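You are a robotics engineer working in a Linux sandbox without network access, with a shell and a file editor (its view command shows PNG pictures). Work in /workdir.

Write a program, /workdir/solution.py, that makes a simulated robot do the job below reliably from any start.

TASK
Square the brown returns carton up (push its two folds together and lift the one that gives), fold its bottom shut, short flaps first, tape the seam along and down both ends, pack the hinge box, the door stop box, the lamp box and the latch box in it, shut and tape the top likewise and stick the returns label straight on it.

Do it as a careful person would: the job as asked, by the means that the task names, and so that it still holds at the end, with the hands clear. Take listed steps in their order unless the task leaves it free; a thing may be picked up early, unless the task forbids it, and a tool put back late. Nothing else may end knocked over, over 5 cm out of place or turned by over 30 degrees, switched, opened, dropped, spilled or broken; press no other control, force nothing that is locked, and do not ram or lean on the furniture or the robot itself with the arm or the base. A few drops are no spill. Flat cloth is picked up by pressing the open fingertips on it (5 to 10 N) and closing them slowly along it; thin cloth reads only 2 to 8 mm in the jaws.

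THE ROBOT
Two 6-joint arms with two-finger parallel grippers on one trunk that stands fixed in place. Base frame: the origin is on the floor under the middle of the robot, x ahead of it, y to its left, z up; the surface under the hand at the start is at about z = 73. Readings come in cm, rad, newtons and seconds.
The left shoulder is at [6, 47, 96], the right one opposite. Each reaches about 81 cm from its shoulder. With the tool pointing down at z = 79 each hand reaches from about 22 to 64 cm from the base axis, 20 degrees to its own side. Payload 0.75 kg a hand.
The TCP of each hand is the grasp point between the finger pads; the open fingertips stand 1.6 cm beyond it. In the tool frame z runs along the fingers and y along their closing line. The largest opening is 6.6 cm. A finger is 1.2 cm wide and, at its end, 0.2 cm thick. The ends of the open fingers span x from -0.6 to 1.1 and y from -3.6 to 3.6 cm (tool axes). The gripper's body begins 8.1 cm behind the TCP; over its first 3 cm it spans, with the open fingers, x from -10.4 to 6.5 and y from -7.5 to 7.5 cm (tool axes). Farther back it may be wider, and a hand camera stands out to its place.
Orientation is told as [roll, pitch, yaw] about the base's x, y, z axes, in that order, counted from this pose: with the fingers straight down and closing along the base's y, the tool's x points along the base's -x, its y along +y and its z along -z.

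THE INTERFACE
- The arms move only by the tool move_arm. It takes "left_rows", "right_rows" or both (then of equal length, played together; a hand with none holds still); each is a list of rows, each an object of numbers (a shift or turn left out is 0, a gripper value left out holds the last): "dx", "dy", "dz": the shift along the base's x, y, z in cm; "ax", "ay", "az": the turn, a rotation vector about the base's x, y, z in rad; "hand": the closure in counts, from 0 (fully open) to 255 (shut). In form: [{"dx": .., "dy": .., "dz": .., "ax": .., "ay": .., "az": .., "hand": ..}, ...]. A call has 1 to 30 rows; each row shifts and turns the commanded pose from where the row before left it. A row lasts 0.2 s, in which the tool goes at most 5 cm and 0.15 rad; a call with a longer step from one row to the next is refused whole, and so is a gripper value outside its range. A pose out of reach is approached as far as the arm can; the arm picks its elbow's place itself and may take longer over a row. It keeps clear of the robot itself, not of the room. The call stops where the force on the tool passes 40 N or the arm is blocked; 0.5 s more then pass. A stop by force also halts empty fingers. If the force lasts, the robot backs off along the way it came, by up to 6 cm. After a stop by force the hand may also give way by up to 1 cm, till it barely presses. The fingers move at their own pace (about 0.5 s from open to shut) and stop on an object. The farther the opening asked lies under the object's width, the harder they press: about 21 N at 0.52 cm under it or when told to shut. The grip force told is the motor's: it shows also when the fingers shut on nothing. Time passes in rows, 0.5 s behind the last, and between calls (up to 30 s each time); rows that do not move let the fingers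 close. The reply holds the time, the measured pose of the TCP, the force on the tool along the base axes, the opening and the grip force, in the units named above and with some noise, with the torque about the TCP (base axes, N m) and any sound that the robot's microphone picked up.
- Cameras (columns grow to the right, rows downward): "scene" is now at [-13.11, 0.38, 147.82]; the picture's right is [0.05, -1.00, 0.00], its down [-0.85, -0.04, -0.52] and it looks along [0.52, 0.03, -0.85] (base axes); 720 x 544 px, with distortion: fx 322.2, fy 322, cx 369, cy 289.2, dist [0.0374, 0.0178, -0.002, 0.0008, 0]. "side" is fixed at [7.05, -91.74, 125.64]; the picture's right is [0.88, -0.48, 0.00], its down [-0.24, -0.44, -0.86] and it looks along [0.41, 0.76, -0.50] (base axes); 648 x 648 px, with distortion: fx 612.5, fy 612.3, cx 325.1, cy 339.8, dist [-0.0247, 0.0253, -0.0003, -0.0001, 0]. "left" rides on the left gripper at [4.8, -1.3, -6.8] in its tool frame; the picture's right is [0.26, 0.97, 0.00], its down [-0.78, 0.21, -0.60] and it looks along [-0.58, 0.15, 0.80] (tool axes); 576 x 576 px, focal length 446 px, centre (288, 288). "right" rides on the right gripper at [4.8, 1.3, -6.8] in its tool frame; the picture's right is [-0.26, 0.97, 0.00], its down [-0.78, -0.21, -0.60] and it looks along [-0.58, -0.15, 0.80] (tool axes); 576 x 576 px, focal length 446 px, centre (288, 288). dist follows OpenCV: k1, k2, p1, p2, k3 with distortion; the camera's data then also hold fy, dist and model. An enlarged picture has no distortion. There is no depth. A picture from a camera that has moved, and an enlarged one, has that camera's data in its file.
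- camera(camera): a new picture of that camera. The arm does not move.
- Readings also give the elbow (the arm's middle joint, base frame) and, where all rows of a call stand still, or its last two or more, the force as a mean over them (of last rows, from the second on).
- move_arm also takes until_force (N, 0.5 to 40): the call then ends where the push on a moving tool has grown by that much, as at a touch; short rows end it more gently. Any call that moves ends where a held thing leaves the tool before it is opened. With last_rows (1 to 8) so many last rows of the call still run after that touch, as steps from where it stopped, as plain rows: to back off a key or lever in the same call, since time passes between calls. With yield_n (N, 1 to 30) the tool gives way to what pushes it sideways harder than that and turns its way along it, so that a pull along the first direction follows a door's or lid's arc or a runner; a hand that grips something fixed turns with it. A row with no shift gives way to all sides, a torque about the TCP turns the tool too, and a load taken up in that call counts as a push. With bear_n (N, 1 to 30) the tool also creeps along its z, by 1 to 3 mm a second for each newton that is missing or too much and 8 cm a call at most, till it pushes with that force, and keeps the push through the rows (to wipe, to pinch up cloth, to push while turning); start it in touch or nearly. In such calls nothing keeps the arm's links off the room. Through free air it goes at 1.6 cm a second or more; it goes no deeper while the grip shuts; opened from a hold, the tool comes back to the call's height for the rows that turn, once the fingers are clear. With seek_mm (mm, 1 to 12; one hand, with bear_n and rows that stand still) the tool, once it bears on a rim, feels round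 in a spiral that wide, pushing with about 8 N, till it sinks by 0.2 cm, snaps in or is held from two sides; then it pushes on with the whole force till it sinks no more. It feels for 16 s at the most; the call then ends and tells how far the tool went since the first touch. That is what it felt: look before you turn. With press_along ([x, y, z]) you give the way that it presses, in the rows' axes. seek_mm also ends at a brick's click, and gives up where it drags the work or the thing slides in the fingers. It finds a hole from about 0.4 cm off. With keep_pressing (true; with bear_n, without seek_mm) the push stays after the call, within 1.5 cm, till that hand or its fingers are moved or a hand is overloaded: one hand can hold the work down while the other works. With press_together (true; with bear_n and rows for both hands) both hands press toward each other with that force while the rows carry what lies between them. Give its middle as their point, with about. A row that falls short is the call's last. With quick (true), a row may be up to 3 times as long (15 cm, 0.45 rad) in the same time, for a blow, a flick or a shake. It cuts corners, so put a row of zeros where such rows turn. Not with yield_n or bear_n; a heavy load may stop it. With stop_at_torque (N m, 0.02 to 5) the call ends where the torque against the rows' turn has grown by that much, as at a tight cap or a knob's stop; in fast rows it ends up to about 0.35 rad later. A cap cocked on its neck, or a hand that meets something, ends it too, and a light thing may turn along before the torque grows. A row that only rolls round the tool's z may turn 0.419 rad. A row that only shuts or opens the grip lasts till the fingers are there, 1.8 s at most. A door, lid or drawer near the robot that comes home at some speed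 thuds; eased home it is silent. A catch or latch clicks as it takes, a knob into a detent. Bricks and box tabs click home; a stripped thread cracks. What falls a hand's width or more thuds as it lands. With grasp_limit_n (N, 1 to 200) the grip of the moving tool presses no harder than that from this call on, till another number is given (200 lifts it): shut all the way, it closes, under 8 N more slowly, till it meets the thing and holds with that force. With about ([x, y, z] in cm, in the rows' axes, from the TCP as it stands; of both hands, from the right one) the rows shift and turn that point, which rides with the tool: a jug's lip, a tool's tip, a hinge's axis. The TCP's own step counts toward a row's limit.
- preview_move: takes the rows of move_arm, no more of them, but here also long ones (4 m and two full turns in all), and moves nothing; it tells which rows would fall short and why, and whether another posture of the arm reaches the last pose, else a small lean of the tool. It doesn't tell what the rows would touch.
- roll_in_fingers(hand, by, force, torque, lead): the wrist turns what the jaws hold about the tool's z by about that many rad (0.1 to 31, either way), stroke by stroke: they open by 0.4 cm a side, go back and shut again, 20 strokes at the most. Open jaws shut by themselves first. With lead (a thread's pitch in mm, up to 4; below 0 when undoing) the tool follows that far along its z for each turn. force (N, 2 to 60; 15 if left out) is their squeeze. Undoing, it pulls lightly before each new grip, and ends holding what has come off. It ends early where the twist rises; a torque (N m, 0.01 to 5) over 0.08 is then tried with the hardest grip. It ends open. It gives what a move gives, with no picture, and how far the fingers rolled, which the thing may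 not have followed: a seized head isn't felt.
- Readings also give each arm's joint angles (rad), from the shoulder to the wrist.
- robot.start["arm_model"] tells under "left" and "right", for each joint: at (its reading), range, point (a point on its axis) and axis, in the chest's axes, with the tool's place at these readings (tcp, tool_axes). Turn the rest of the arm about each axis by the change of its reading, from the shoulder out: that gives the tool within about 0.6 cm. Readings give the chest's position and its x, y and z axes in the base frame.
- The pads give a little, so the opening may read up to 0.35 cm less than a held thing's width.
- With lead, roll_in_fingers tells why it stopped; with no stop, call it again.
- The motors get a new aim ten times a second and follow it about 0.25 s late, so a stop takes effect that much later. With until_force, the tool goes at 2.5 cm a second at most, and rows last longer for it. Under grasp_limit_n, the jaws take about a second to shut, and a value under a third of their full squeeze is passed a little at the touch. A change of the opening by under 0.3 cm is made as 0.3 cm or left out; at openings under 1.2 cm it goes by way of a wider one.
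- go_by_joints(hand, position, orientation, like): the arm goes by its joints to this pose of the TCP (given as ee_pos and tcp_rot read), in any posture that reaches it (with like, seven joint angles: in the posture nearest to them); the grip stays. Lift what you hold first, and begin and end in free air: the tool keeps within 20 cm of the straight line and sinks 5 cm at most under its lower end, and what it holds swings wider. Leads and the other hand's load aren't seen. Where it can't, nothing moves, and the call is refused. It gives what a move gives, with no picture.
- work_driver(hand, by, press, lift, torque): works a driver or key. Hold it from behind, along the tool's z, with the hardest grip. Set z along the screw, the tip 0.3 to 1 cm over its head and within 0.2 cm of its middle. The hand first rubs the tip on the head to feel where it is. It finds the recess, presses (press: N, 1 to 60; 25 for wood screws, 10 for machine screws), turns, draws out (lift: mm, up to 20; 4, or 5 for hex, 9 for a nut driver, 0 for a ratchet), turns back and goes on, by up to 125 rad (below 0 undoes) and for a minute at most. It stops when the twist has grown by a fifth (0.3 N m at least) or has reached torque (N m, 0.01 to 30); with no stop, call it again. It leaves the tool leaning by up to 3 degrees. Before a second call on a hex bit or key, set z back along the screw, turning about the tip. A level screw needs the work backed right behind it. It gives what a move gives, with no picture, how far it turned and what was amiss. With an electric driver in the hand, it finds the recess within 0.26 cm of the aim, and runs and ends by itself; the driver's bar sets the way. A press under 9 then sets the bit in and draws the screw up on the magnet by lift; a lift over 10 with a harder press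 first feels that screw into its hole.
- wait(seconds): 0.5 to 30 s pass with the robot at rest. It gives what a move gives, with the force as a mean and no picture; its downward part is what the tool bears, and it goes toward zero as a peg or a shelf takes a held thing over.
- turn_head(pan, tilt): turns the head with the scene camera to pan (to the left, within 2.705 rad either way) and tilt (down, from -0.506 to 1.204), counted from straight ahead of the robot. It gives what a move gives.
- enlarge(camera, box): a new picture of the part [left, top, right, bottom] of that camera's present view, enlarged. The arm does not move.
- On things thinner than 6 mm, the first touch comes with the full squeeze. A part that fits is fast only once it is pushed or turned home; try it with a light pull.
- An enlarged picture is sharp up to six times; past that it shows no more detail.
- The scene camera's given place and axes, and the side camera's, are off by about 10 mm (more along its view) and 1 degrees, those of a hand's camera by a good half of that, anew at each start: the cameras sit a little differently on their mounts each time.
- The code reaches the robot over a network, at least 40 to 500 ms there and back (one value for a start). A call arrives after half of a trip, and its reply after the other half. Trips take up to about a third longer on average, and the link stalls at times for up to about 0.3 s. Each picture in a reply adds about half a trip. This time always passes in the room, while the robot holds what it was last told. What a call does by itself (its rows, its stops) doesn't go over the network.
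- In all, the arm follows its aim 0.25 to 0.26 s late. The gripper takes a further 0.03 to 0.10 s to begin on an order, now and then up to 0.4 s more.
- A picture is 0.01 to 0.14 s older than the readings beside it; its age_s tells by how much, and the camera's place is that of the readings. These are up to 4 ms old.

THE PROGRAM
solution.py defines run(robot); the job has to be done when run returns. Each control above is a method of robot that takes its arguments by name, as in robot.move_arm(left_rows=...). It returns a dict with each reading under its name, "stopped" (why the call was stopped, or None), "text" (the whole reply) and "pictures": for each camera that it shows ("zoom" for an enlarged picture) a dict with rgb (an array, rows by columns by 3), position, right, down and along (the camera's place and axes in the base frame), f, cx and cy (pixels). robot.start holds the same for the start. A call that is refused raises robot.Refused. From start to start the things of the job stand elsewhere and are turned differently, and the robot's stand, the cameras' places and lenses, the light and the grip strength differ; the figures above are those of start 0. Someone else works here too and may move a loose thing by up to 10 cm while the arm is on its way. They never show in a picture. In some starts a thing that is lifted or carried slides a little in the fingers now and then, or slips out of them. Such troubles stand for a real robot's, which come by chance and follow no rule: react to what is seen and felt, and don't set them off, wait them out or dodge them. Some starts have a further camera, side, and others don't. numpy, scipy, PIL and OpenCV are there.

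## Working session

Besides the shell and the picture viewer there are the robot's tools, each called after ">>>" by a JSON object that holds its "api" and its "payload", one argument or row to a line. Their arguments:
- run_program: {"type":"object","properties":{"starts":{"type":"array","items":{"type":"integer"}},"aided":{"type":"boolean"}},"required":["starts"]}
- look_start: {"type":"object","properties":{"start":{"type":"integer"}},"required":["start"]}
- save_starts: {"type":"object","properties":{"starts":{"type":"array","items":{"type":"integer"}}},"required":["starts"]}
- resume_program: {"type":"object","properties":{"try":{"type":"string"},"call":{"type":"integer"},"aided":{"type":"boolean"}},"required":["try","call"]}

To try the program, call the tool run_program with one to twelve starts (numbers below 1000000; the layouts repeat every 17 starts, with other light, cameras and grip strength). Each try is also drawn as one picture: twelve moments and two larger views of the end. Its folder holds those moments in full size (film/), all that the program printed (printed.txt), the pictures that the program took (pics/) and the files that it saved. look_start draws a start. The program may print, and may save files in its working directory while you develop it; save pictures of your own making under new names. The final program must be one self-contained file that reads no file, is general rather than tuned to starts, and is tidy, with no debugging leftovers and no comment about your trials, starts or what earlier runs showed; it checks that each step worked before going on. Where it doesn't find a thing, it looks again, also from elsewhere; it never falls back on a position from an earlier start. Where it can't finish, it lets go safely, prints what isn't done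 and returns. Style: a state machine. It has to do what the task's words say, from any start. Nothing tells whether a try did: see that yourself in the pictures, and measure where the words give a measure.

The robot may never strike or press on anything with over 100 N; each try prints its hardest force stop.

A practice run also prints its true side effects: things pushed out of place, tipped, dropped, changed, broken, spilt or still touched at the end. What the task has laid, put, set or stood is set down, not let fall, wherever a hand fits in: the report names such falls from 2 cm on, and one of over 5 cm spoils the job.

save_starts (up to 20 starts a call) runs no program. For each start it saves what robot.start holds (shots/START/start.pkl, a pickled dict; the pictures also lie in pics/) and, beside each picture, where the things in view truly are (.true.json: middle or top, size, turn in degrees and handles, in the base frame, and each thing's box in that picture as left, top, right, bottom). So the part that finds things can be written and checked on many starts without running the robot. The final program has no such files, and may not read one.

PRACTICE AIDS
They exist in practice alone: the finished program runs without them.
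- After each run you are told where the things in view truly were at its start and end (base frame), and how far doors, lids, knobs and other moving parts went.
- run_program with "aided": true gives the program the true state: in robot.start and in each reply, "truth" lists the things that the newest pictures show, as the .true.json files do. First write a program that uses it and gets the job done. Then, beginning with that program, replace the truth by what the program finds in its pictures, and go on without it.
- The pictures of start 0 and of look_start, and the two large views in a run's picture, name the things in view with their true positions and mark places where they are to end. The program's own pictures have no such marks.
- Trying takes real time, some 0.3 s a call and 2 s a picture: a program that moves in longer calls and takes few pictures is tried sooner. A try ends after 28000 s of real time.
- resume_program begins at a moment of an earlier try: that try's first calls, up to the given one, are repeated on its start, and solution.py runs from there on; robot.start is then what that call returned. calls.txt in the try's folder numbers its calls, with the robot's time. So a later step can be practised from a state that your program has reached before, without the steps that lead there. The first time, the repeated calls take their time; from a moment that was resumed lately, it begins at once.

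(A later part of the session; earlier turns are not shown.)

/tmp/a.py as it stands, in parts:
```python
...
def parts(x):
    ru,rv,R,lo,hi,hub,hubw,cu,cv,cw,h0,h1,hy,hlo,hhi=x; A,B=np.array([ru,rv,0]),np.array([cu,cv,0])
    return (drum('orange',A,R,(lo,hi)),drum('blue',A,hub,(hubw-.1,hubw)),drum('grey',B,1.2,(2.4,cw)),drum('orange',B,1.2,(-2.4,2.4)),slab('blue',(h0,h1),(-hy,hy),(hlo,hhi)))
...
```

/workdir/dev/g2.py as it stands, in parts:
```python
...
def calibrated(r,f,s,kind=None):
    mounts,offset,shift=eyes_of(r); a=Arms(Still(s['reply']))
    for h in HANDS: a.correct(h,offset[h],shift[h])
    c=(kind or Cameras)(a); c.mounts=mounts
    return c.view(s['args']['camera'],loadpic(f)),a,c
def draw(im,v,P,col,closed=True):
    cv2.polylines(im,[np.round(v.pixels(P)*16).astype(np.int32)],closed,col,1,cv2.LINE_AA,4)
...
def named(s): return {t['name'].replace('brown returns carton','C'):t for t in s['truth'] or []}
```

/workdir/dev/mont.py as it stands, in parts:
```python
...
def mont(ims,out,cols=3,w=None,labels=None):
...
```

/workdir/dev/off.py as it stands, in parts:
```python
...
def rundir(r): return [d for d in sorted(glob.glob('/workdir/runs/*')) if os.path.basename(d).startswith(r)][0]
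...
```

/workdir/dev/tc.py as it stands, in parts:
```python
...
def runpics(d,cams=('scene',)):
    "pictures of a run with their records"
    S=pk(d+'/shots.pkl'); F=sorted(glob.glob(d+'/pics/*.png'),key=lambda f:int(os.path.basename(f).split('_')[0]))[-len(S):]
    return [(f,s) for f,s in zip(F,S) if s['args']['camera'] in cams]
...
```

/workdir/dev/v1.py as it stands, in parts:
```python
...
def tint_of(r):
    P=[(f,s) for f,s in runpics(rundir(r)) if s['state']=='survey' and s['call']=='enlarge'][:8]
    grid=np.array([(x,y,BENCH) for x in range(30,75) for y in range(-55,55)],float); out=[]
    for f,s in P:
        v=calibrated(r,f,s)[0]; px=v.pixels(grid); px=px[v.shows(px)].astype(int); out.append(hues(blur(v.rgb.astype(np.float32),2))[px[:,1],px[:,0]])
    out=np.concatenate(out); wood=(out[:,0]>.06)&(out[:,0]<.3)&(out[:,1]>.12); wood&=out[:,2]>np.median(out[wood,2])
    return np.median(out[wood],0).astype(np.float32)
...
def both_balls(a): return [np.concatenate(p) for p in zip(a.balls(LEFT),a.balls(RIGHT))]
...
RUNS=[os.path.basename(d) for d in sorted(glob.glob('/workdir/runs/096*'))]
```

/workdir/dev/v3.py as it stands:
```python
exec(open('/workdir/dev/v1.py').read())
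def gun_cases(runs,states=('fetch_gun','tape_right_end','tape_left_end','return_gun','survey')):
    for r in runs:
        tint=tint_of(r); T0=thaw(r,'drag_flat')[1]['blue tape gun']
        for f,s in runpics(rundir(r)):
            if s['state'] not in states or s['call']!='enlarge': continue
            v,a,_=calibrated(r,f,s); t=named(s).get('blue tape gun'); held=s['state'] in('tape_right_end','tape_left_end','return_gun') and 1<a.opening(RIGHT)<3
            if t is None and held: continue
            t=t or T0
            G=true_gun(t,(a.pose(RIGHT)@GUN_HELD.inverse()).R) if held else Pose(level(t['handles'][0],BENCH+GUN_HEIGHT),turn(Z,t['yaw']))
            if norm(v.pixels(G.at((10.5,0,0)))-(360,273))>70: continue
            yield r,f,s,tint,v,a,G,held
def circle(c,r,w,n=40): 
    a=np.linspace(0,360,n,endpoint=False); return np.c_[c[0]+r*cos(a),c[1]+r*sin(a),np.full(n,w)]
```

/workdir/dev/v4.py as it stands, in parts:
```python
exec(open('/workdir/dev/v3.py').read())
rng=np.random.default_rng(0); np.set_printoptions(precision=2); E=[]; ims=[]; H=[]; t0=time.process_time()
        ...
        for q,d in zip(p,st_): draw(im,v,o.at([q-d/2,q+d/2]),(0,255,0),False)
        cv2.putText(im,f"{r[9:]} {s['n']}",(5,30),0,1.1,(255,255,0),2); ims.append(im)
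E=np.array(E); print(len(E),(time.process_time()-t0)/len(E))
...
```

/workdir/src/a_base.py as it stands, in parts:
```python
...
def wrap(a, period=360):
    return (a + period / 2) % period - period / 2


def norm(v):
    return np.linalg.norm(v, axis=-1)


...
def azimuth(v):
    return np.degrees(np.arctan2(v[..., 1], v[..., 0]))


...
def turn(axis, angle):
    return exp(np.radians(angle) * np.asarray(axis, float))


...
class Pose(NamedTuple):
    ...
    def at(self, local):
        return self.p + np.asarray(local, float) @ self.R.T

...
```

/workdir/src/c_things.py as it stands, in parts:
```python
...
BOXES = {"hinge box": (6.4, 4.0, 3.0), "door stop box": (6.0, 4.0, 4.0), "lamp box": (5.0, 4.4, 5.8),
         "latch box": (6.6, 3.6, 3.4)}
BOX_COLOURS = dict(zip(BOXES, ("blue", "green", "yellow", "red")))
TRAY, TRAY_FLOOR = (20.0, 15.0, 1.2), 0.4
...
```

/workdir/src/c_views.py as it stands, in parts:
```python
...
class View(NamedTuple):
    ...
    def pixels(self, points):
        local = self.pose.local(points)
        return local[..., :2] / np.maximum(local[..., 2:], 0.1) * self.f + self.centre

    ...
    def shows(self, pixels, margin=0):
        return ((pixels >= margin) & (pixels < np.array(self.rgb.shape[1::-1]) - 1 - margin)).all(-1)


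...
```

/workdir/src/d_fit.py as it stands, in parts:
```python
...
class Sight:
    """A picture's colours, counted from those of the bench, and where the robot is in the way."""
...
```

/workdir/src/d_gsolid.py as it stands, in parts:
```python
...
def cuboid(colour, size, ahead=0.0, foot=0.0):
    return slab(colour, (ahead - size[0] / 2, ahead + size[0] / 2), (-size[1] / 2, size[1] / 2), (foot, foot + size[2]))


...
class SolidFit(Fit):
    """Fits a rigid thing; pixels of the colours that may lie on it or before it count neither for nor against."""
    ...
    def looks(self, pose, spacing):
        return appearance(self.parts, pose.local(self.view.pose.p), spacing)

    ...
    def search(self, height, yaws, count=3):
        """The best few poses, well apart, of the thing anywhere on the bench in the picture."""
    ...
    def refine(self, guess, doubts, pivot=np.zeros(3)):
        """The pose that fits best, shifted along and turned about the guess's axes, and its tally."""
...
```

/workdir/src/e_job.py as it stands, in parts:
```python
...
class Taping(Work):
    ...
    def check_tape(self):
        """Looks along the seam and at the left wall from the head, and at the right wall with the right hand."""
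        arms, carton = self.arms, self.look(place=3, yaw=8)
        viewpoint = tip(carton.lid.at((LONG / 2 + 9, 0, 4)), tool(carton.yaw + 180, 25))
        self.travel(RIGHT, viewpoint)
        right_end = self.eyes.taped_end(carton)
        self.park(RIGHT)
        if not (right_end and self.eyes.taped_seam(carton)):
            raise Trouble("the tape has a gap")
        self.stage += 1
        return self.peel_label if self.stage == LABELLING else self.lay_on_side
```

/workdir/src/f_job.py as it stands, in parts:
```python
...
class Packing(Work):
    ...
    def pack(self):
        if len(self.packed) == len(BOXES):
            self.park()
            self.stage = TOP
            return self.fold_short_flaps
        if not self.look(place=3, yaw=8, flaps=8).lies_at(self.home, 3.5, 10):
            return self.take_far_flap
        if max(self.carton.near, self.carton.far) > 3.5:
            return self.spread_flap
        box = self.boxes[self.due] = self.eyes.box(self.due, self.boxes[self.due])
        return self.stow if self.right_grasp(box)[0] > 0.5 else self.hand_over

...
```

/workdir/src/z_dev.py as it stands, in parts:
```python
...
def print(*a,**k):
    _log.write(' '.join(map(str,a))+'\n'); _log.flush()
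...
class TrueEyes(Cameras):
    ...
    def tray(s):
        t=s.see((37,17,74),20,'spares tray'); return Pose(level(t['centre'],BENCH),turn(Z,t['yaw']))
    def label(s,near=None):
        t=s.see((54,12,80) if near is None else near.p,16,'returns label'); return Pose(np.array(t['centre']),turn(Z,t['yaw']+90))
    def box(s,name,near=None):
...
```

View /workdir/v/a.png

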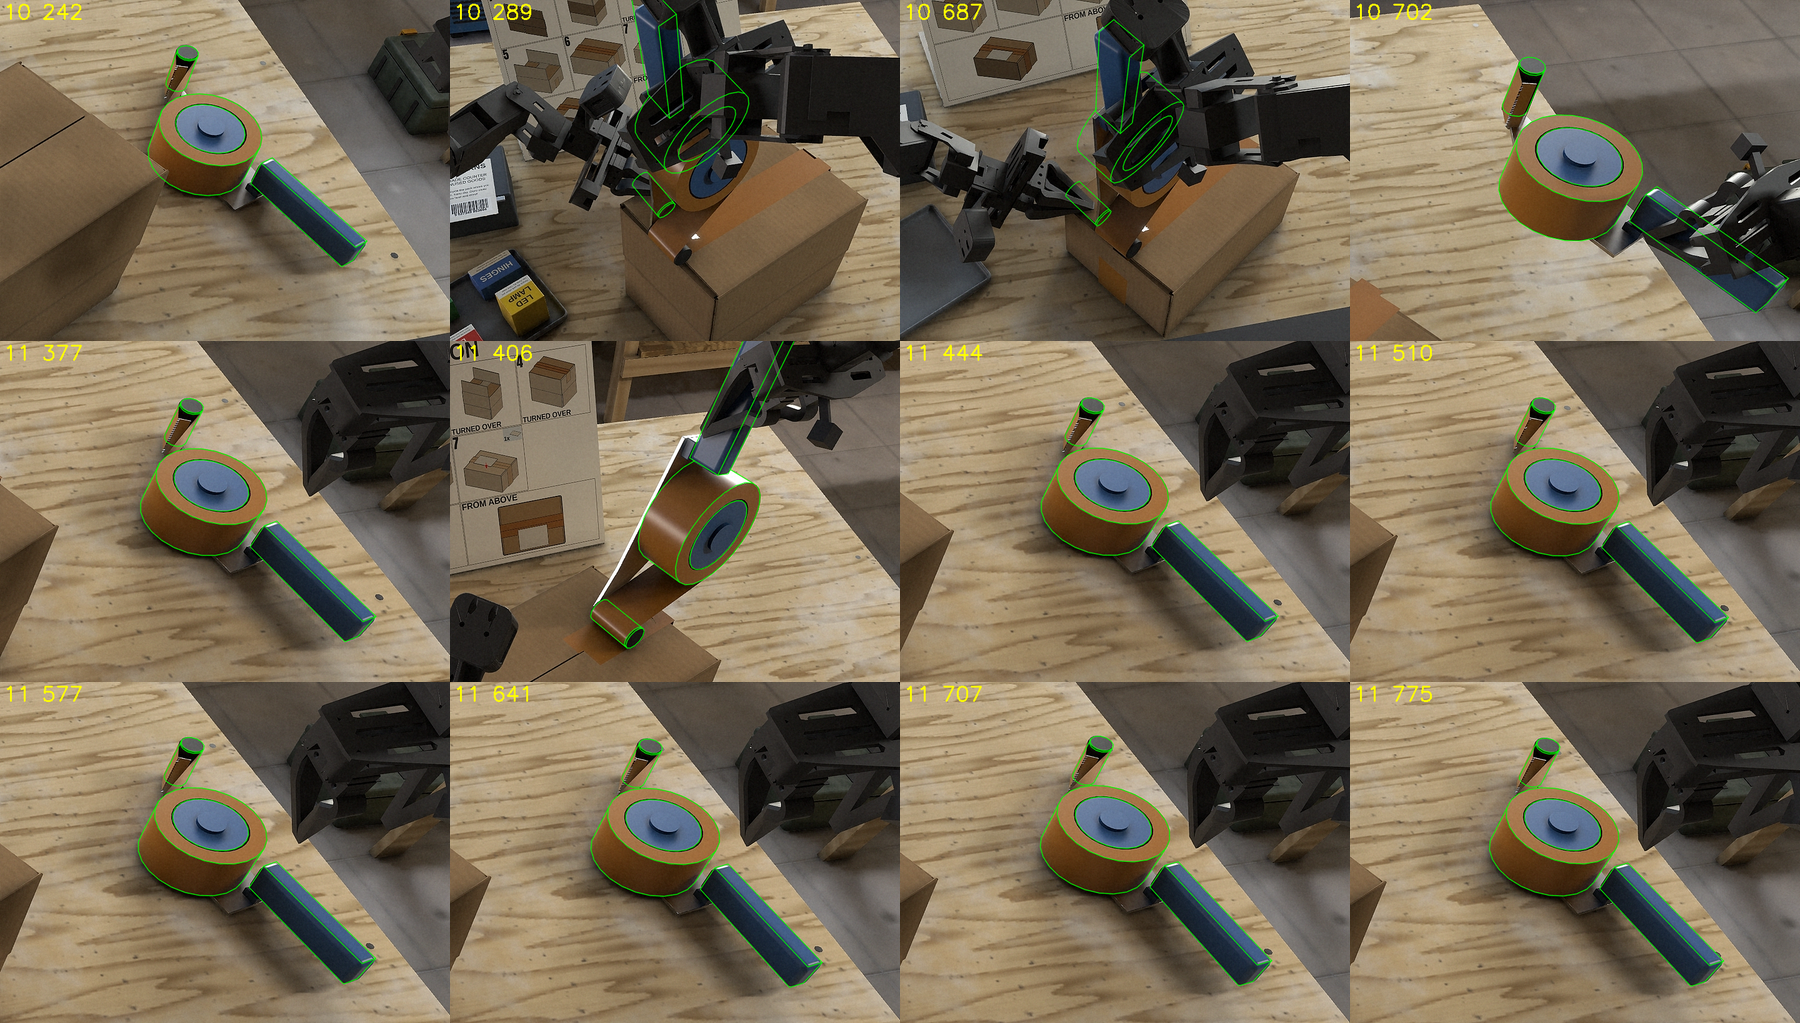

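```bash
cd /workdir; cat > dev/v5.py <<'E'
exec(open('/workdir/dev/v3.py').read())
rng=np.random.default_rng(0); np.set_printoptions(precision=2); E={}; ims=[]; t0=time.process_time(); N={}
for r in RUNS:
    tint=tint_of(r)
    for f,s in runpics(rundir(r)):
        if s['call']!='enlarge' or s['state'] not in('survey','pack','stow','hand_over','peel_label') or s['n']<30: continue
        v,a,_=calibrated(r,f,s); S=Sight(v,tint,.12,both_balls(a)); T_=named(s)
        for n in list(BOXES)+['spares tray','returns label']:
            t=T_.get(n); yaws=range(-90,90,15); per=180; sp=.7
            if n in BOXES: parts=[cuboid(BOX_COLOURS[n],BOXES[n])]; tol=('white',*BOX_COLOURS.values()); sp=.5
            elif n=='spares tray': parts=[cuboid('dark',TRAY)]; tol=('white',*BOX_COLOURS.values()); sp=1
            else: parts=LABEL_PARTS; tol=('grey',); yaws=range(-180,180,15); per=360
            if t is None or not v.shows(v.pixels(t['centre']),-100):
                if s['n']%5==0:
                    F=SolidFit(S,parts,rng,tol,sp); q=max([F.refine(g,(1,1,0,0,0,6))[1].quality for g in F.search(80.5 if 'label' in n else 73.4,yaws)]+[-1]); N.setdefault(n,[]).append(q)
                continue
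            if norm(v.pixels(t['centre'])-(360,273))>(60 if s['state']!='survey' else 200) or s['state']=='survey' and s['n']%3: continue
            G=Pose(np.array(t['centre'])-(0 if 'label' in n else parts[0].high/2)*Z,turn(Z,t['yaw']+90*('label' in n)))
            F=SolidFit(S,parts,rng,tol,sp); o,T=max((F.refine(g,(1,1,0,0,0,6)) for g in F.search(G.p[2],yaws)),key=lambda b:b[1].worth)
            e=np.array([*(o.p-G.p)[:2],wrap(azimuth(o.R[:,0])-azimuth(G.R[:,0]),per),T.quality,T.votes[0]/T.area[0],T.area[0],G.p[2]]); E.setdefault(n,[]).append(e)
            if max(abs(e[:3])/[.4,.4,3])>1 or T.quality<.3:
                print(r[9:],s['n'],s['state'],n,e); im=v.rgb.copy(); p,st_,_=F.looks(o,.7)
                for q,d in zip(p,st_): draw(im,v,o.at([q-d/2,q+d/2]),(0,255,0),False)
                cv2.putText(im,f"{r[9:]} {s['n']}",(5,30),0,1.1,(255,255,0),2); ims.append(im)
for n in E: print(n,len(E[n]),*np.percentile(E[n],[0,50,100],axis=0),'\n  absent',np.sort(N.get(n,[]))[-4:])
print(time.process_time()-t0)
if ims: mont(ims[:8],'/workdir/v/a.png',4,450)
E
python3 dev/v5.py
```

```text
10 63 survey hinge box [-1.02 -0.48 -0.33  0.39  0.71 28.2  73.4 ]
10 66 survey hinge box [-1.03 -0.47 -1.36  0.39  0.76 25.93 73.4 ]
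10 69 survey hinge box [-0.98 -0.45 -0.22  0.42  0.72 27.58 73.4 ]
10 414 pack hinge box [ -0.83 -31.81  85.15   0.12   0.14  27.82  73.6 ]
10 426 pack hinge box [ -2.17 -32.36  85.45   0.22   0.25  27.01  73.6 ]
10 446 pack hinge box [ -2.16 -32.35  85.35   0.23   0.25  27.03  73.6 ]
10 447 pack door stop box [ 0.02  0.03  0.    0.    0.   29.38 73.  ]
10 452 stow door stop box [ 0.53  0.24 -1.7   0.28  0.84  4.39 73.  ]
10 468 stow hinge box [ -2.33 -32.37  86.19   0.21   0.23  26.28  73.6 ]
10 479 pack hinge box [ -1.4  -32.13  84.31   0.19   0.21  27.25  73.5 ]
10 491 stow hinge box [ -2.14 -32.45  84.54   0.2    0.22  26.41  73.5 ]
10 498 pack hinge box [ -1.82 -32.19  84.75   0.22   0.24  27.02  73.5 ]
10 515 pack hinge box [ -2.32 -32.45  84.86   0.2    0.22  27.32  73.5 ]
10 528 stow hinge box [ -2.33 -32.46  84.8    0.22   0.24  27.27  73.5 ]
12 66 survey door stop box [ 0.15  0.05  0.72  0.24  0.26 28.97 73.4 ]
12 66 survey latch box [ 0.09 -0.03 -0.19  0.2   0.22 29.34 73.4 ]
13 798 pack hinge box [ -0.55 -37.04  82.4    0.22   0.24  30.2   73.5 ]
13 815 pack hinge box [  1.23 -36.2   82.27   0.23   0.26  31.82  73.5 ]
13 820 stow door stop box [13.9 -6.4 45.   0.   nan  0.  73. ]
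13 831 stow hinge box [ -0.6  -36.99  82.92   0.23   0.25  30.25  73.5 ]
13 842 pack hinge box [ -0.6  -37.1   83.34   0.22   0.24  30.4   73.5 ]
13 859 pack hinge box [ -0.6  -37.1   83.27   0.23   0.26  30.18  73.5 ]
13 864 stow lamp box [ 0.01 -0.1  -1.17  0.07  0.08 28.56 73.  ]
13 873 stow hinge box [ -0.59 -37.1   83.33   0.22   0.24  30.16  73.5 ]
13 898 pack hinge box [  0.96 -36.45  83.42   0.24   0.27  31.59  73.5 ]
13 903 stow latch box [ 16.8    7.6  -30.01   0.      nan   0.    73.  ]
13 913 stow hinge box [  0.95 -36.46  83.52   0.25   0.27  31.58  73.5 ]
4 536 pack hinge box [ 11.92 -34.9   85.51   0.29   0.33  27.25  73.3 ]
4 554 pack hinge box [ 11.94 -34.91  85.58   0.3    0.33  27.24  73.3 ]
4 566 stow hinge box [ 11.92 -34.9   85.6    0.3    0.33  27.29  73.3 ]
4 577 pack hinge box [ 11.92 -34.89  85.61   0.29   0.33  27.24  73.3 ]
4 593 pack hinge box [ 11.87 -34.89  77.11   0.25   0.28  28.31  73.3 ]
4 606 stow hinge box [ 11.86 -34.89  77.01   0.25   0.28  28.2   73.3 ]
4 613 pack hinge box [ 11.86 -34.88  77.34   0.25   0.28  28.3   73.3 ]
4 633 pack hinge box [ 11.93 -34.91  85.77   0.3    0.33  27.26  73.3 ]
4 647 stow hinge box [ 11.92 -34.9   85.59   0.29   0.33  27.25  73.3 ]
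5 373 stow hinge box [ 1.81 -0.22  1.08  0.43  0.54 11.06 73.  ]
5 392 pack hinge box [ 14.77 -31.27 -49.64   0.4    0.53  30.66  73.6 ]
5 416 pack hinge box [ 14.75 -31.37 -48.47   0.37   0.49  32.23  73.6 ]
5 436 pack hinge box [ 14.76 -31.31 -47.33   0.37   0.5   32.17  73.6 ]
5 437 pack door stop box [-0.11 -0.33 -0.35  0.    0.   29.05 73.  ]
5 441 stow door stop box [13.1 -8.4 47.   0.   nan  0.  73. ]
5 448 stow hinge box [ 14.76 -31.31 -47.35   0.37   0.5   32.29  73.6 ]
5 455 pack hinge box [ 14.84 -31.45 -48.18   0.37   0.5   32.25  73.5 ]
5 473 pack hinge box [ 14.84 -31.41 -47.48   0.37   0.5   32.29  73.5 ]
5 474 pack lamp box [-0.08 -0.25  0.18  0.23  0.25 34.15 73.  ]
5 478 stow lamp box [  0.45   0.43 -21.44   0.13   0.35  26.54  73.  ]
5 488 stow hinge box [ 14.84 -31.41 -47.72   0.37   0.5   32.27  73.5 ]
5 496 pack hinge box [ 14.64 -31.63 -48.55   0.37   0.5   32.29  73.5 ]
5 517 pack hinge box [ 14.6  -31.55 -48.53   0.38   0.47  32.08  73.5 ]
5 536 pack hinge box [ 14.65 -31.55 -48.04   0.38   0.47  31.96  73.5 ]
5 549 stow hinge box [ 14.64 -31.56 -48.14   0.38   0.48  32.2   73.5 ]
7 66 survey hinge box [-1.15 -0.1   0.17  0.54  0.69 25.77 73.4 ]
9 63 survey door stop box [-0.19 -0.13 -0.31  0.29  0.32 29.56 73.4 ]
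9 63 survey latch box [-0.23 -0.07  1.    0.21  0.23 28.56 73.4 ]
9 66 survey latch box [-0.22 -0.09  1.42  0.23  0.25 28.41 73.4 ]
9 432 pack hinge box [ -7.54 -32.97 -37.66   0.14   0.27  12.13  73.6 ]
9 438 hand_over door stop box [ 0.42  0.03  0.17  0.54  0.65 14.91 73.4 ]
9 453 pack hinge box [ -6.92 -32.8  -26.02   0.2    0.4   10.48  73.6 ]
9 465 stow hinge box [ -6.92 -32.8  -26.04   0.2    0.4   10.48  73.6 ]
9 476 pack hinge box [ -6.97 -32.98 -26.23   0.21   0.4   10.61  73.5 ]
9 477 pack lamp box [ 0.89  0.34  1.2   0.51  0.57 30.28 73.4 ]
9 480 hand_over lamp box [ 0.86  0.32  1.31  0.54  0.65 23.98 73.4 ]
9 491 pack hinge box [ -6.83 -32.94 -37.39   0.13   0.25  12.32  73.5 ]
9 505 stow hinge box [ -6.86 -33.   -37.25   0.13   0.26  12.12  73.5 ]
9 513 pack hinge box [  5.07 -25.19  13.01   0.17   0.18  27.43  73.5 ]
9 517 hand_over latch box [ 0.47  0.12  0.39  0.49  0.68 19.38 73.4 ]
9 532 pack hinge box [  5.06 -25.18  12.82   0.17   0.18  27.36  73.5 ]
9 533 pack latch box [-0.17 -0.15 -0.37  0.    0.01 30.04 73.  ]
9 537 stow latch box [ 14.4   6.9 -16.    0.    nan   0.   73. ]
9 546 stow hinge box [  5.07 -25.19  13.28   0.17   0.18  27.39  73.5 ]
hinge box 70 [ -7.54 -37.1  -49.64   0.12   0.14  10.48  73.  ] [ -0.   -31.55   0.58   0.33   0.44  27.26  73.5 ] [14.84  0.07 86.19  0.78  0.95 32.29 73.6 ] 
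  absent [0.   0.18 0.38 0.42]
door stop box 25 [-0.23 -8.4  -1.7   0.     nan  0.   73.  ] [-0.05 -0.13  0.39  0.54   nan 27.5  73.4 ] [13.9   0.24 47.    0.78   nan 32.04 73.4 ] 
  absent [0. 0. 0. 0.]
lamp box 23 [ -0.29  -0.25 -21.44   0.07   0.08  22.72  73.  ] [ 0.01 -0.08  0.27  0.54  0.63 31.75 73.4 ] [ 0.89  0.43  1.31  0.8   0.89 35.27 73.4 ] 
  absent [0. 0. 0. 0.]
latch box 24 [ -0.23  -0.34 -30.01   0.      nan   0.    73.  ] [-0.02 -0.01  0.35  0.57   nan 25.74 73.4 ] [16.8   7.6   1.42  0.78   nan 30.04 73.4 ] 
  absent [0. 0. 0. 0.]
returns label 8 [ -0.37  -0.06  -0.36   0.59   0.7  139.72  80.5 ] [ -0.1   -0.02  -0.2    0.61   0.76 149.02  80.5 ] [ -0.06   0.04   0.37   0.64   0.8  173.67  80.5 ] 
  absent [0.22 0.24 0.32 0.43]
spares tray 1 [  0.02   0.11   2.96   0.34   0.49 139.78  73.  ] [  0.02   0.11   2.96   0.34   0.49 139.78  73.  ] [  0.02   0.11   2.96   0.34   0.49 139.78  73.  ] 
  absent [0.73 0.76 0.77 0.92]
46.282291228
```

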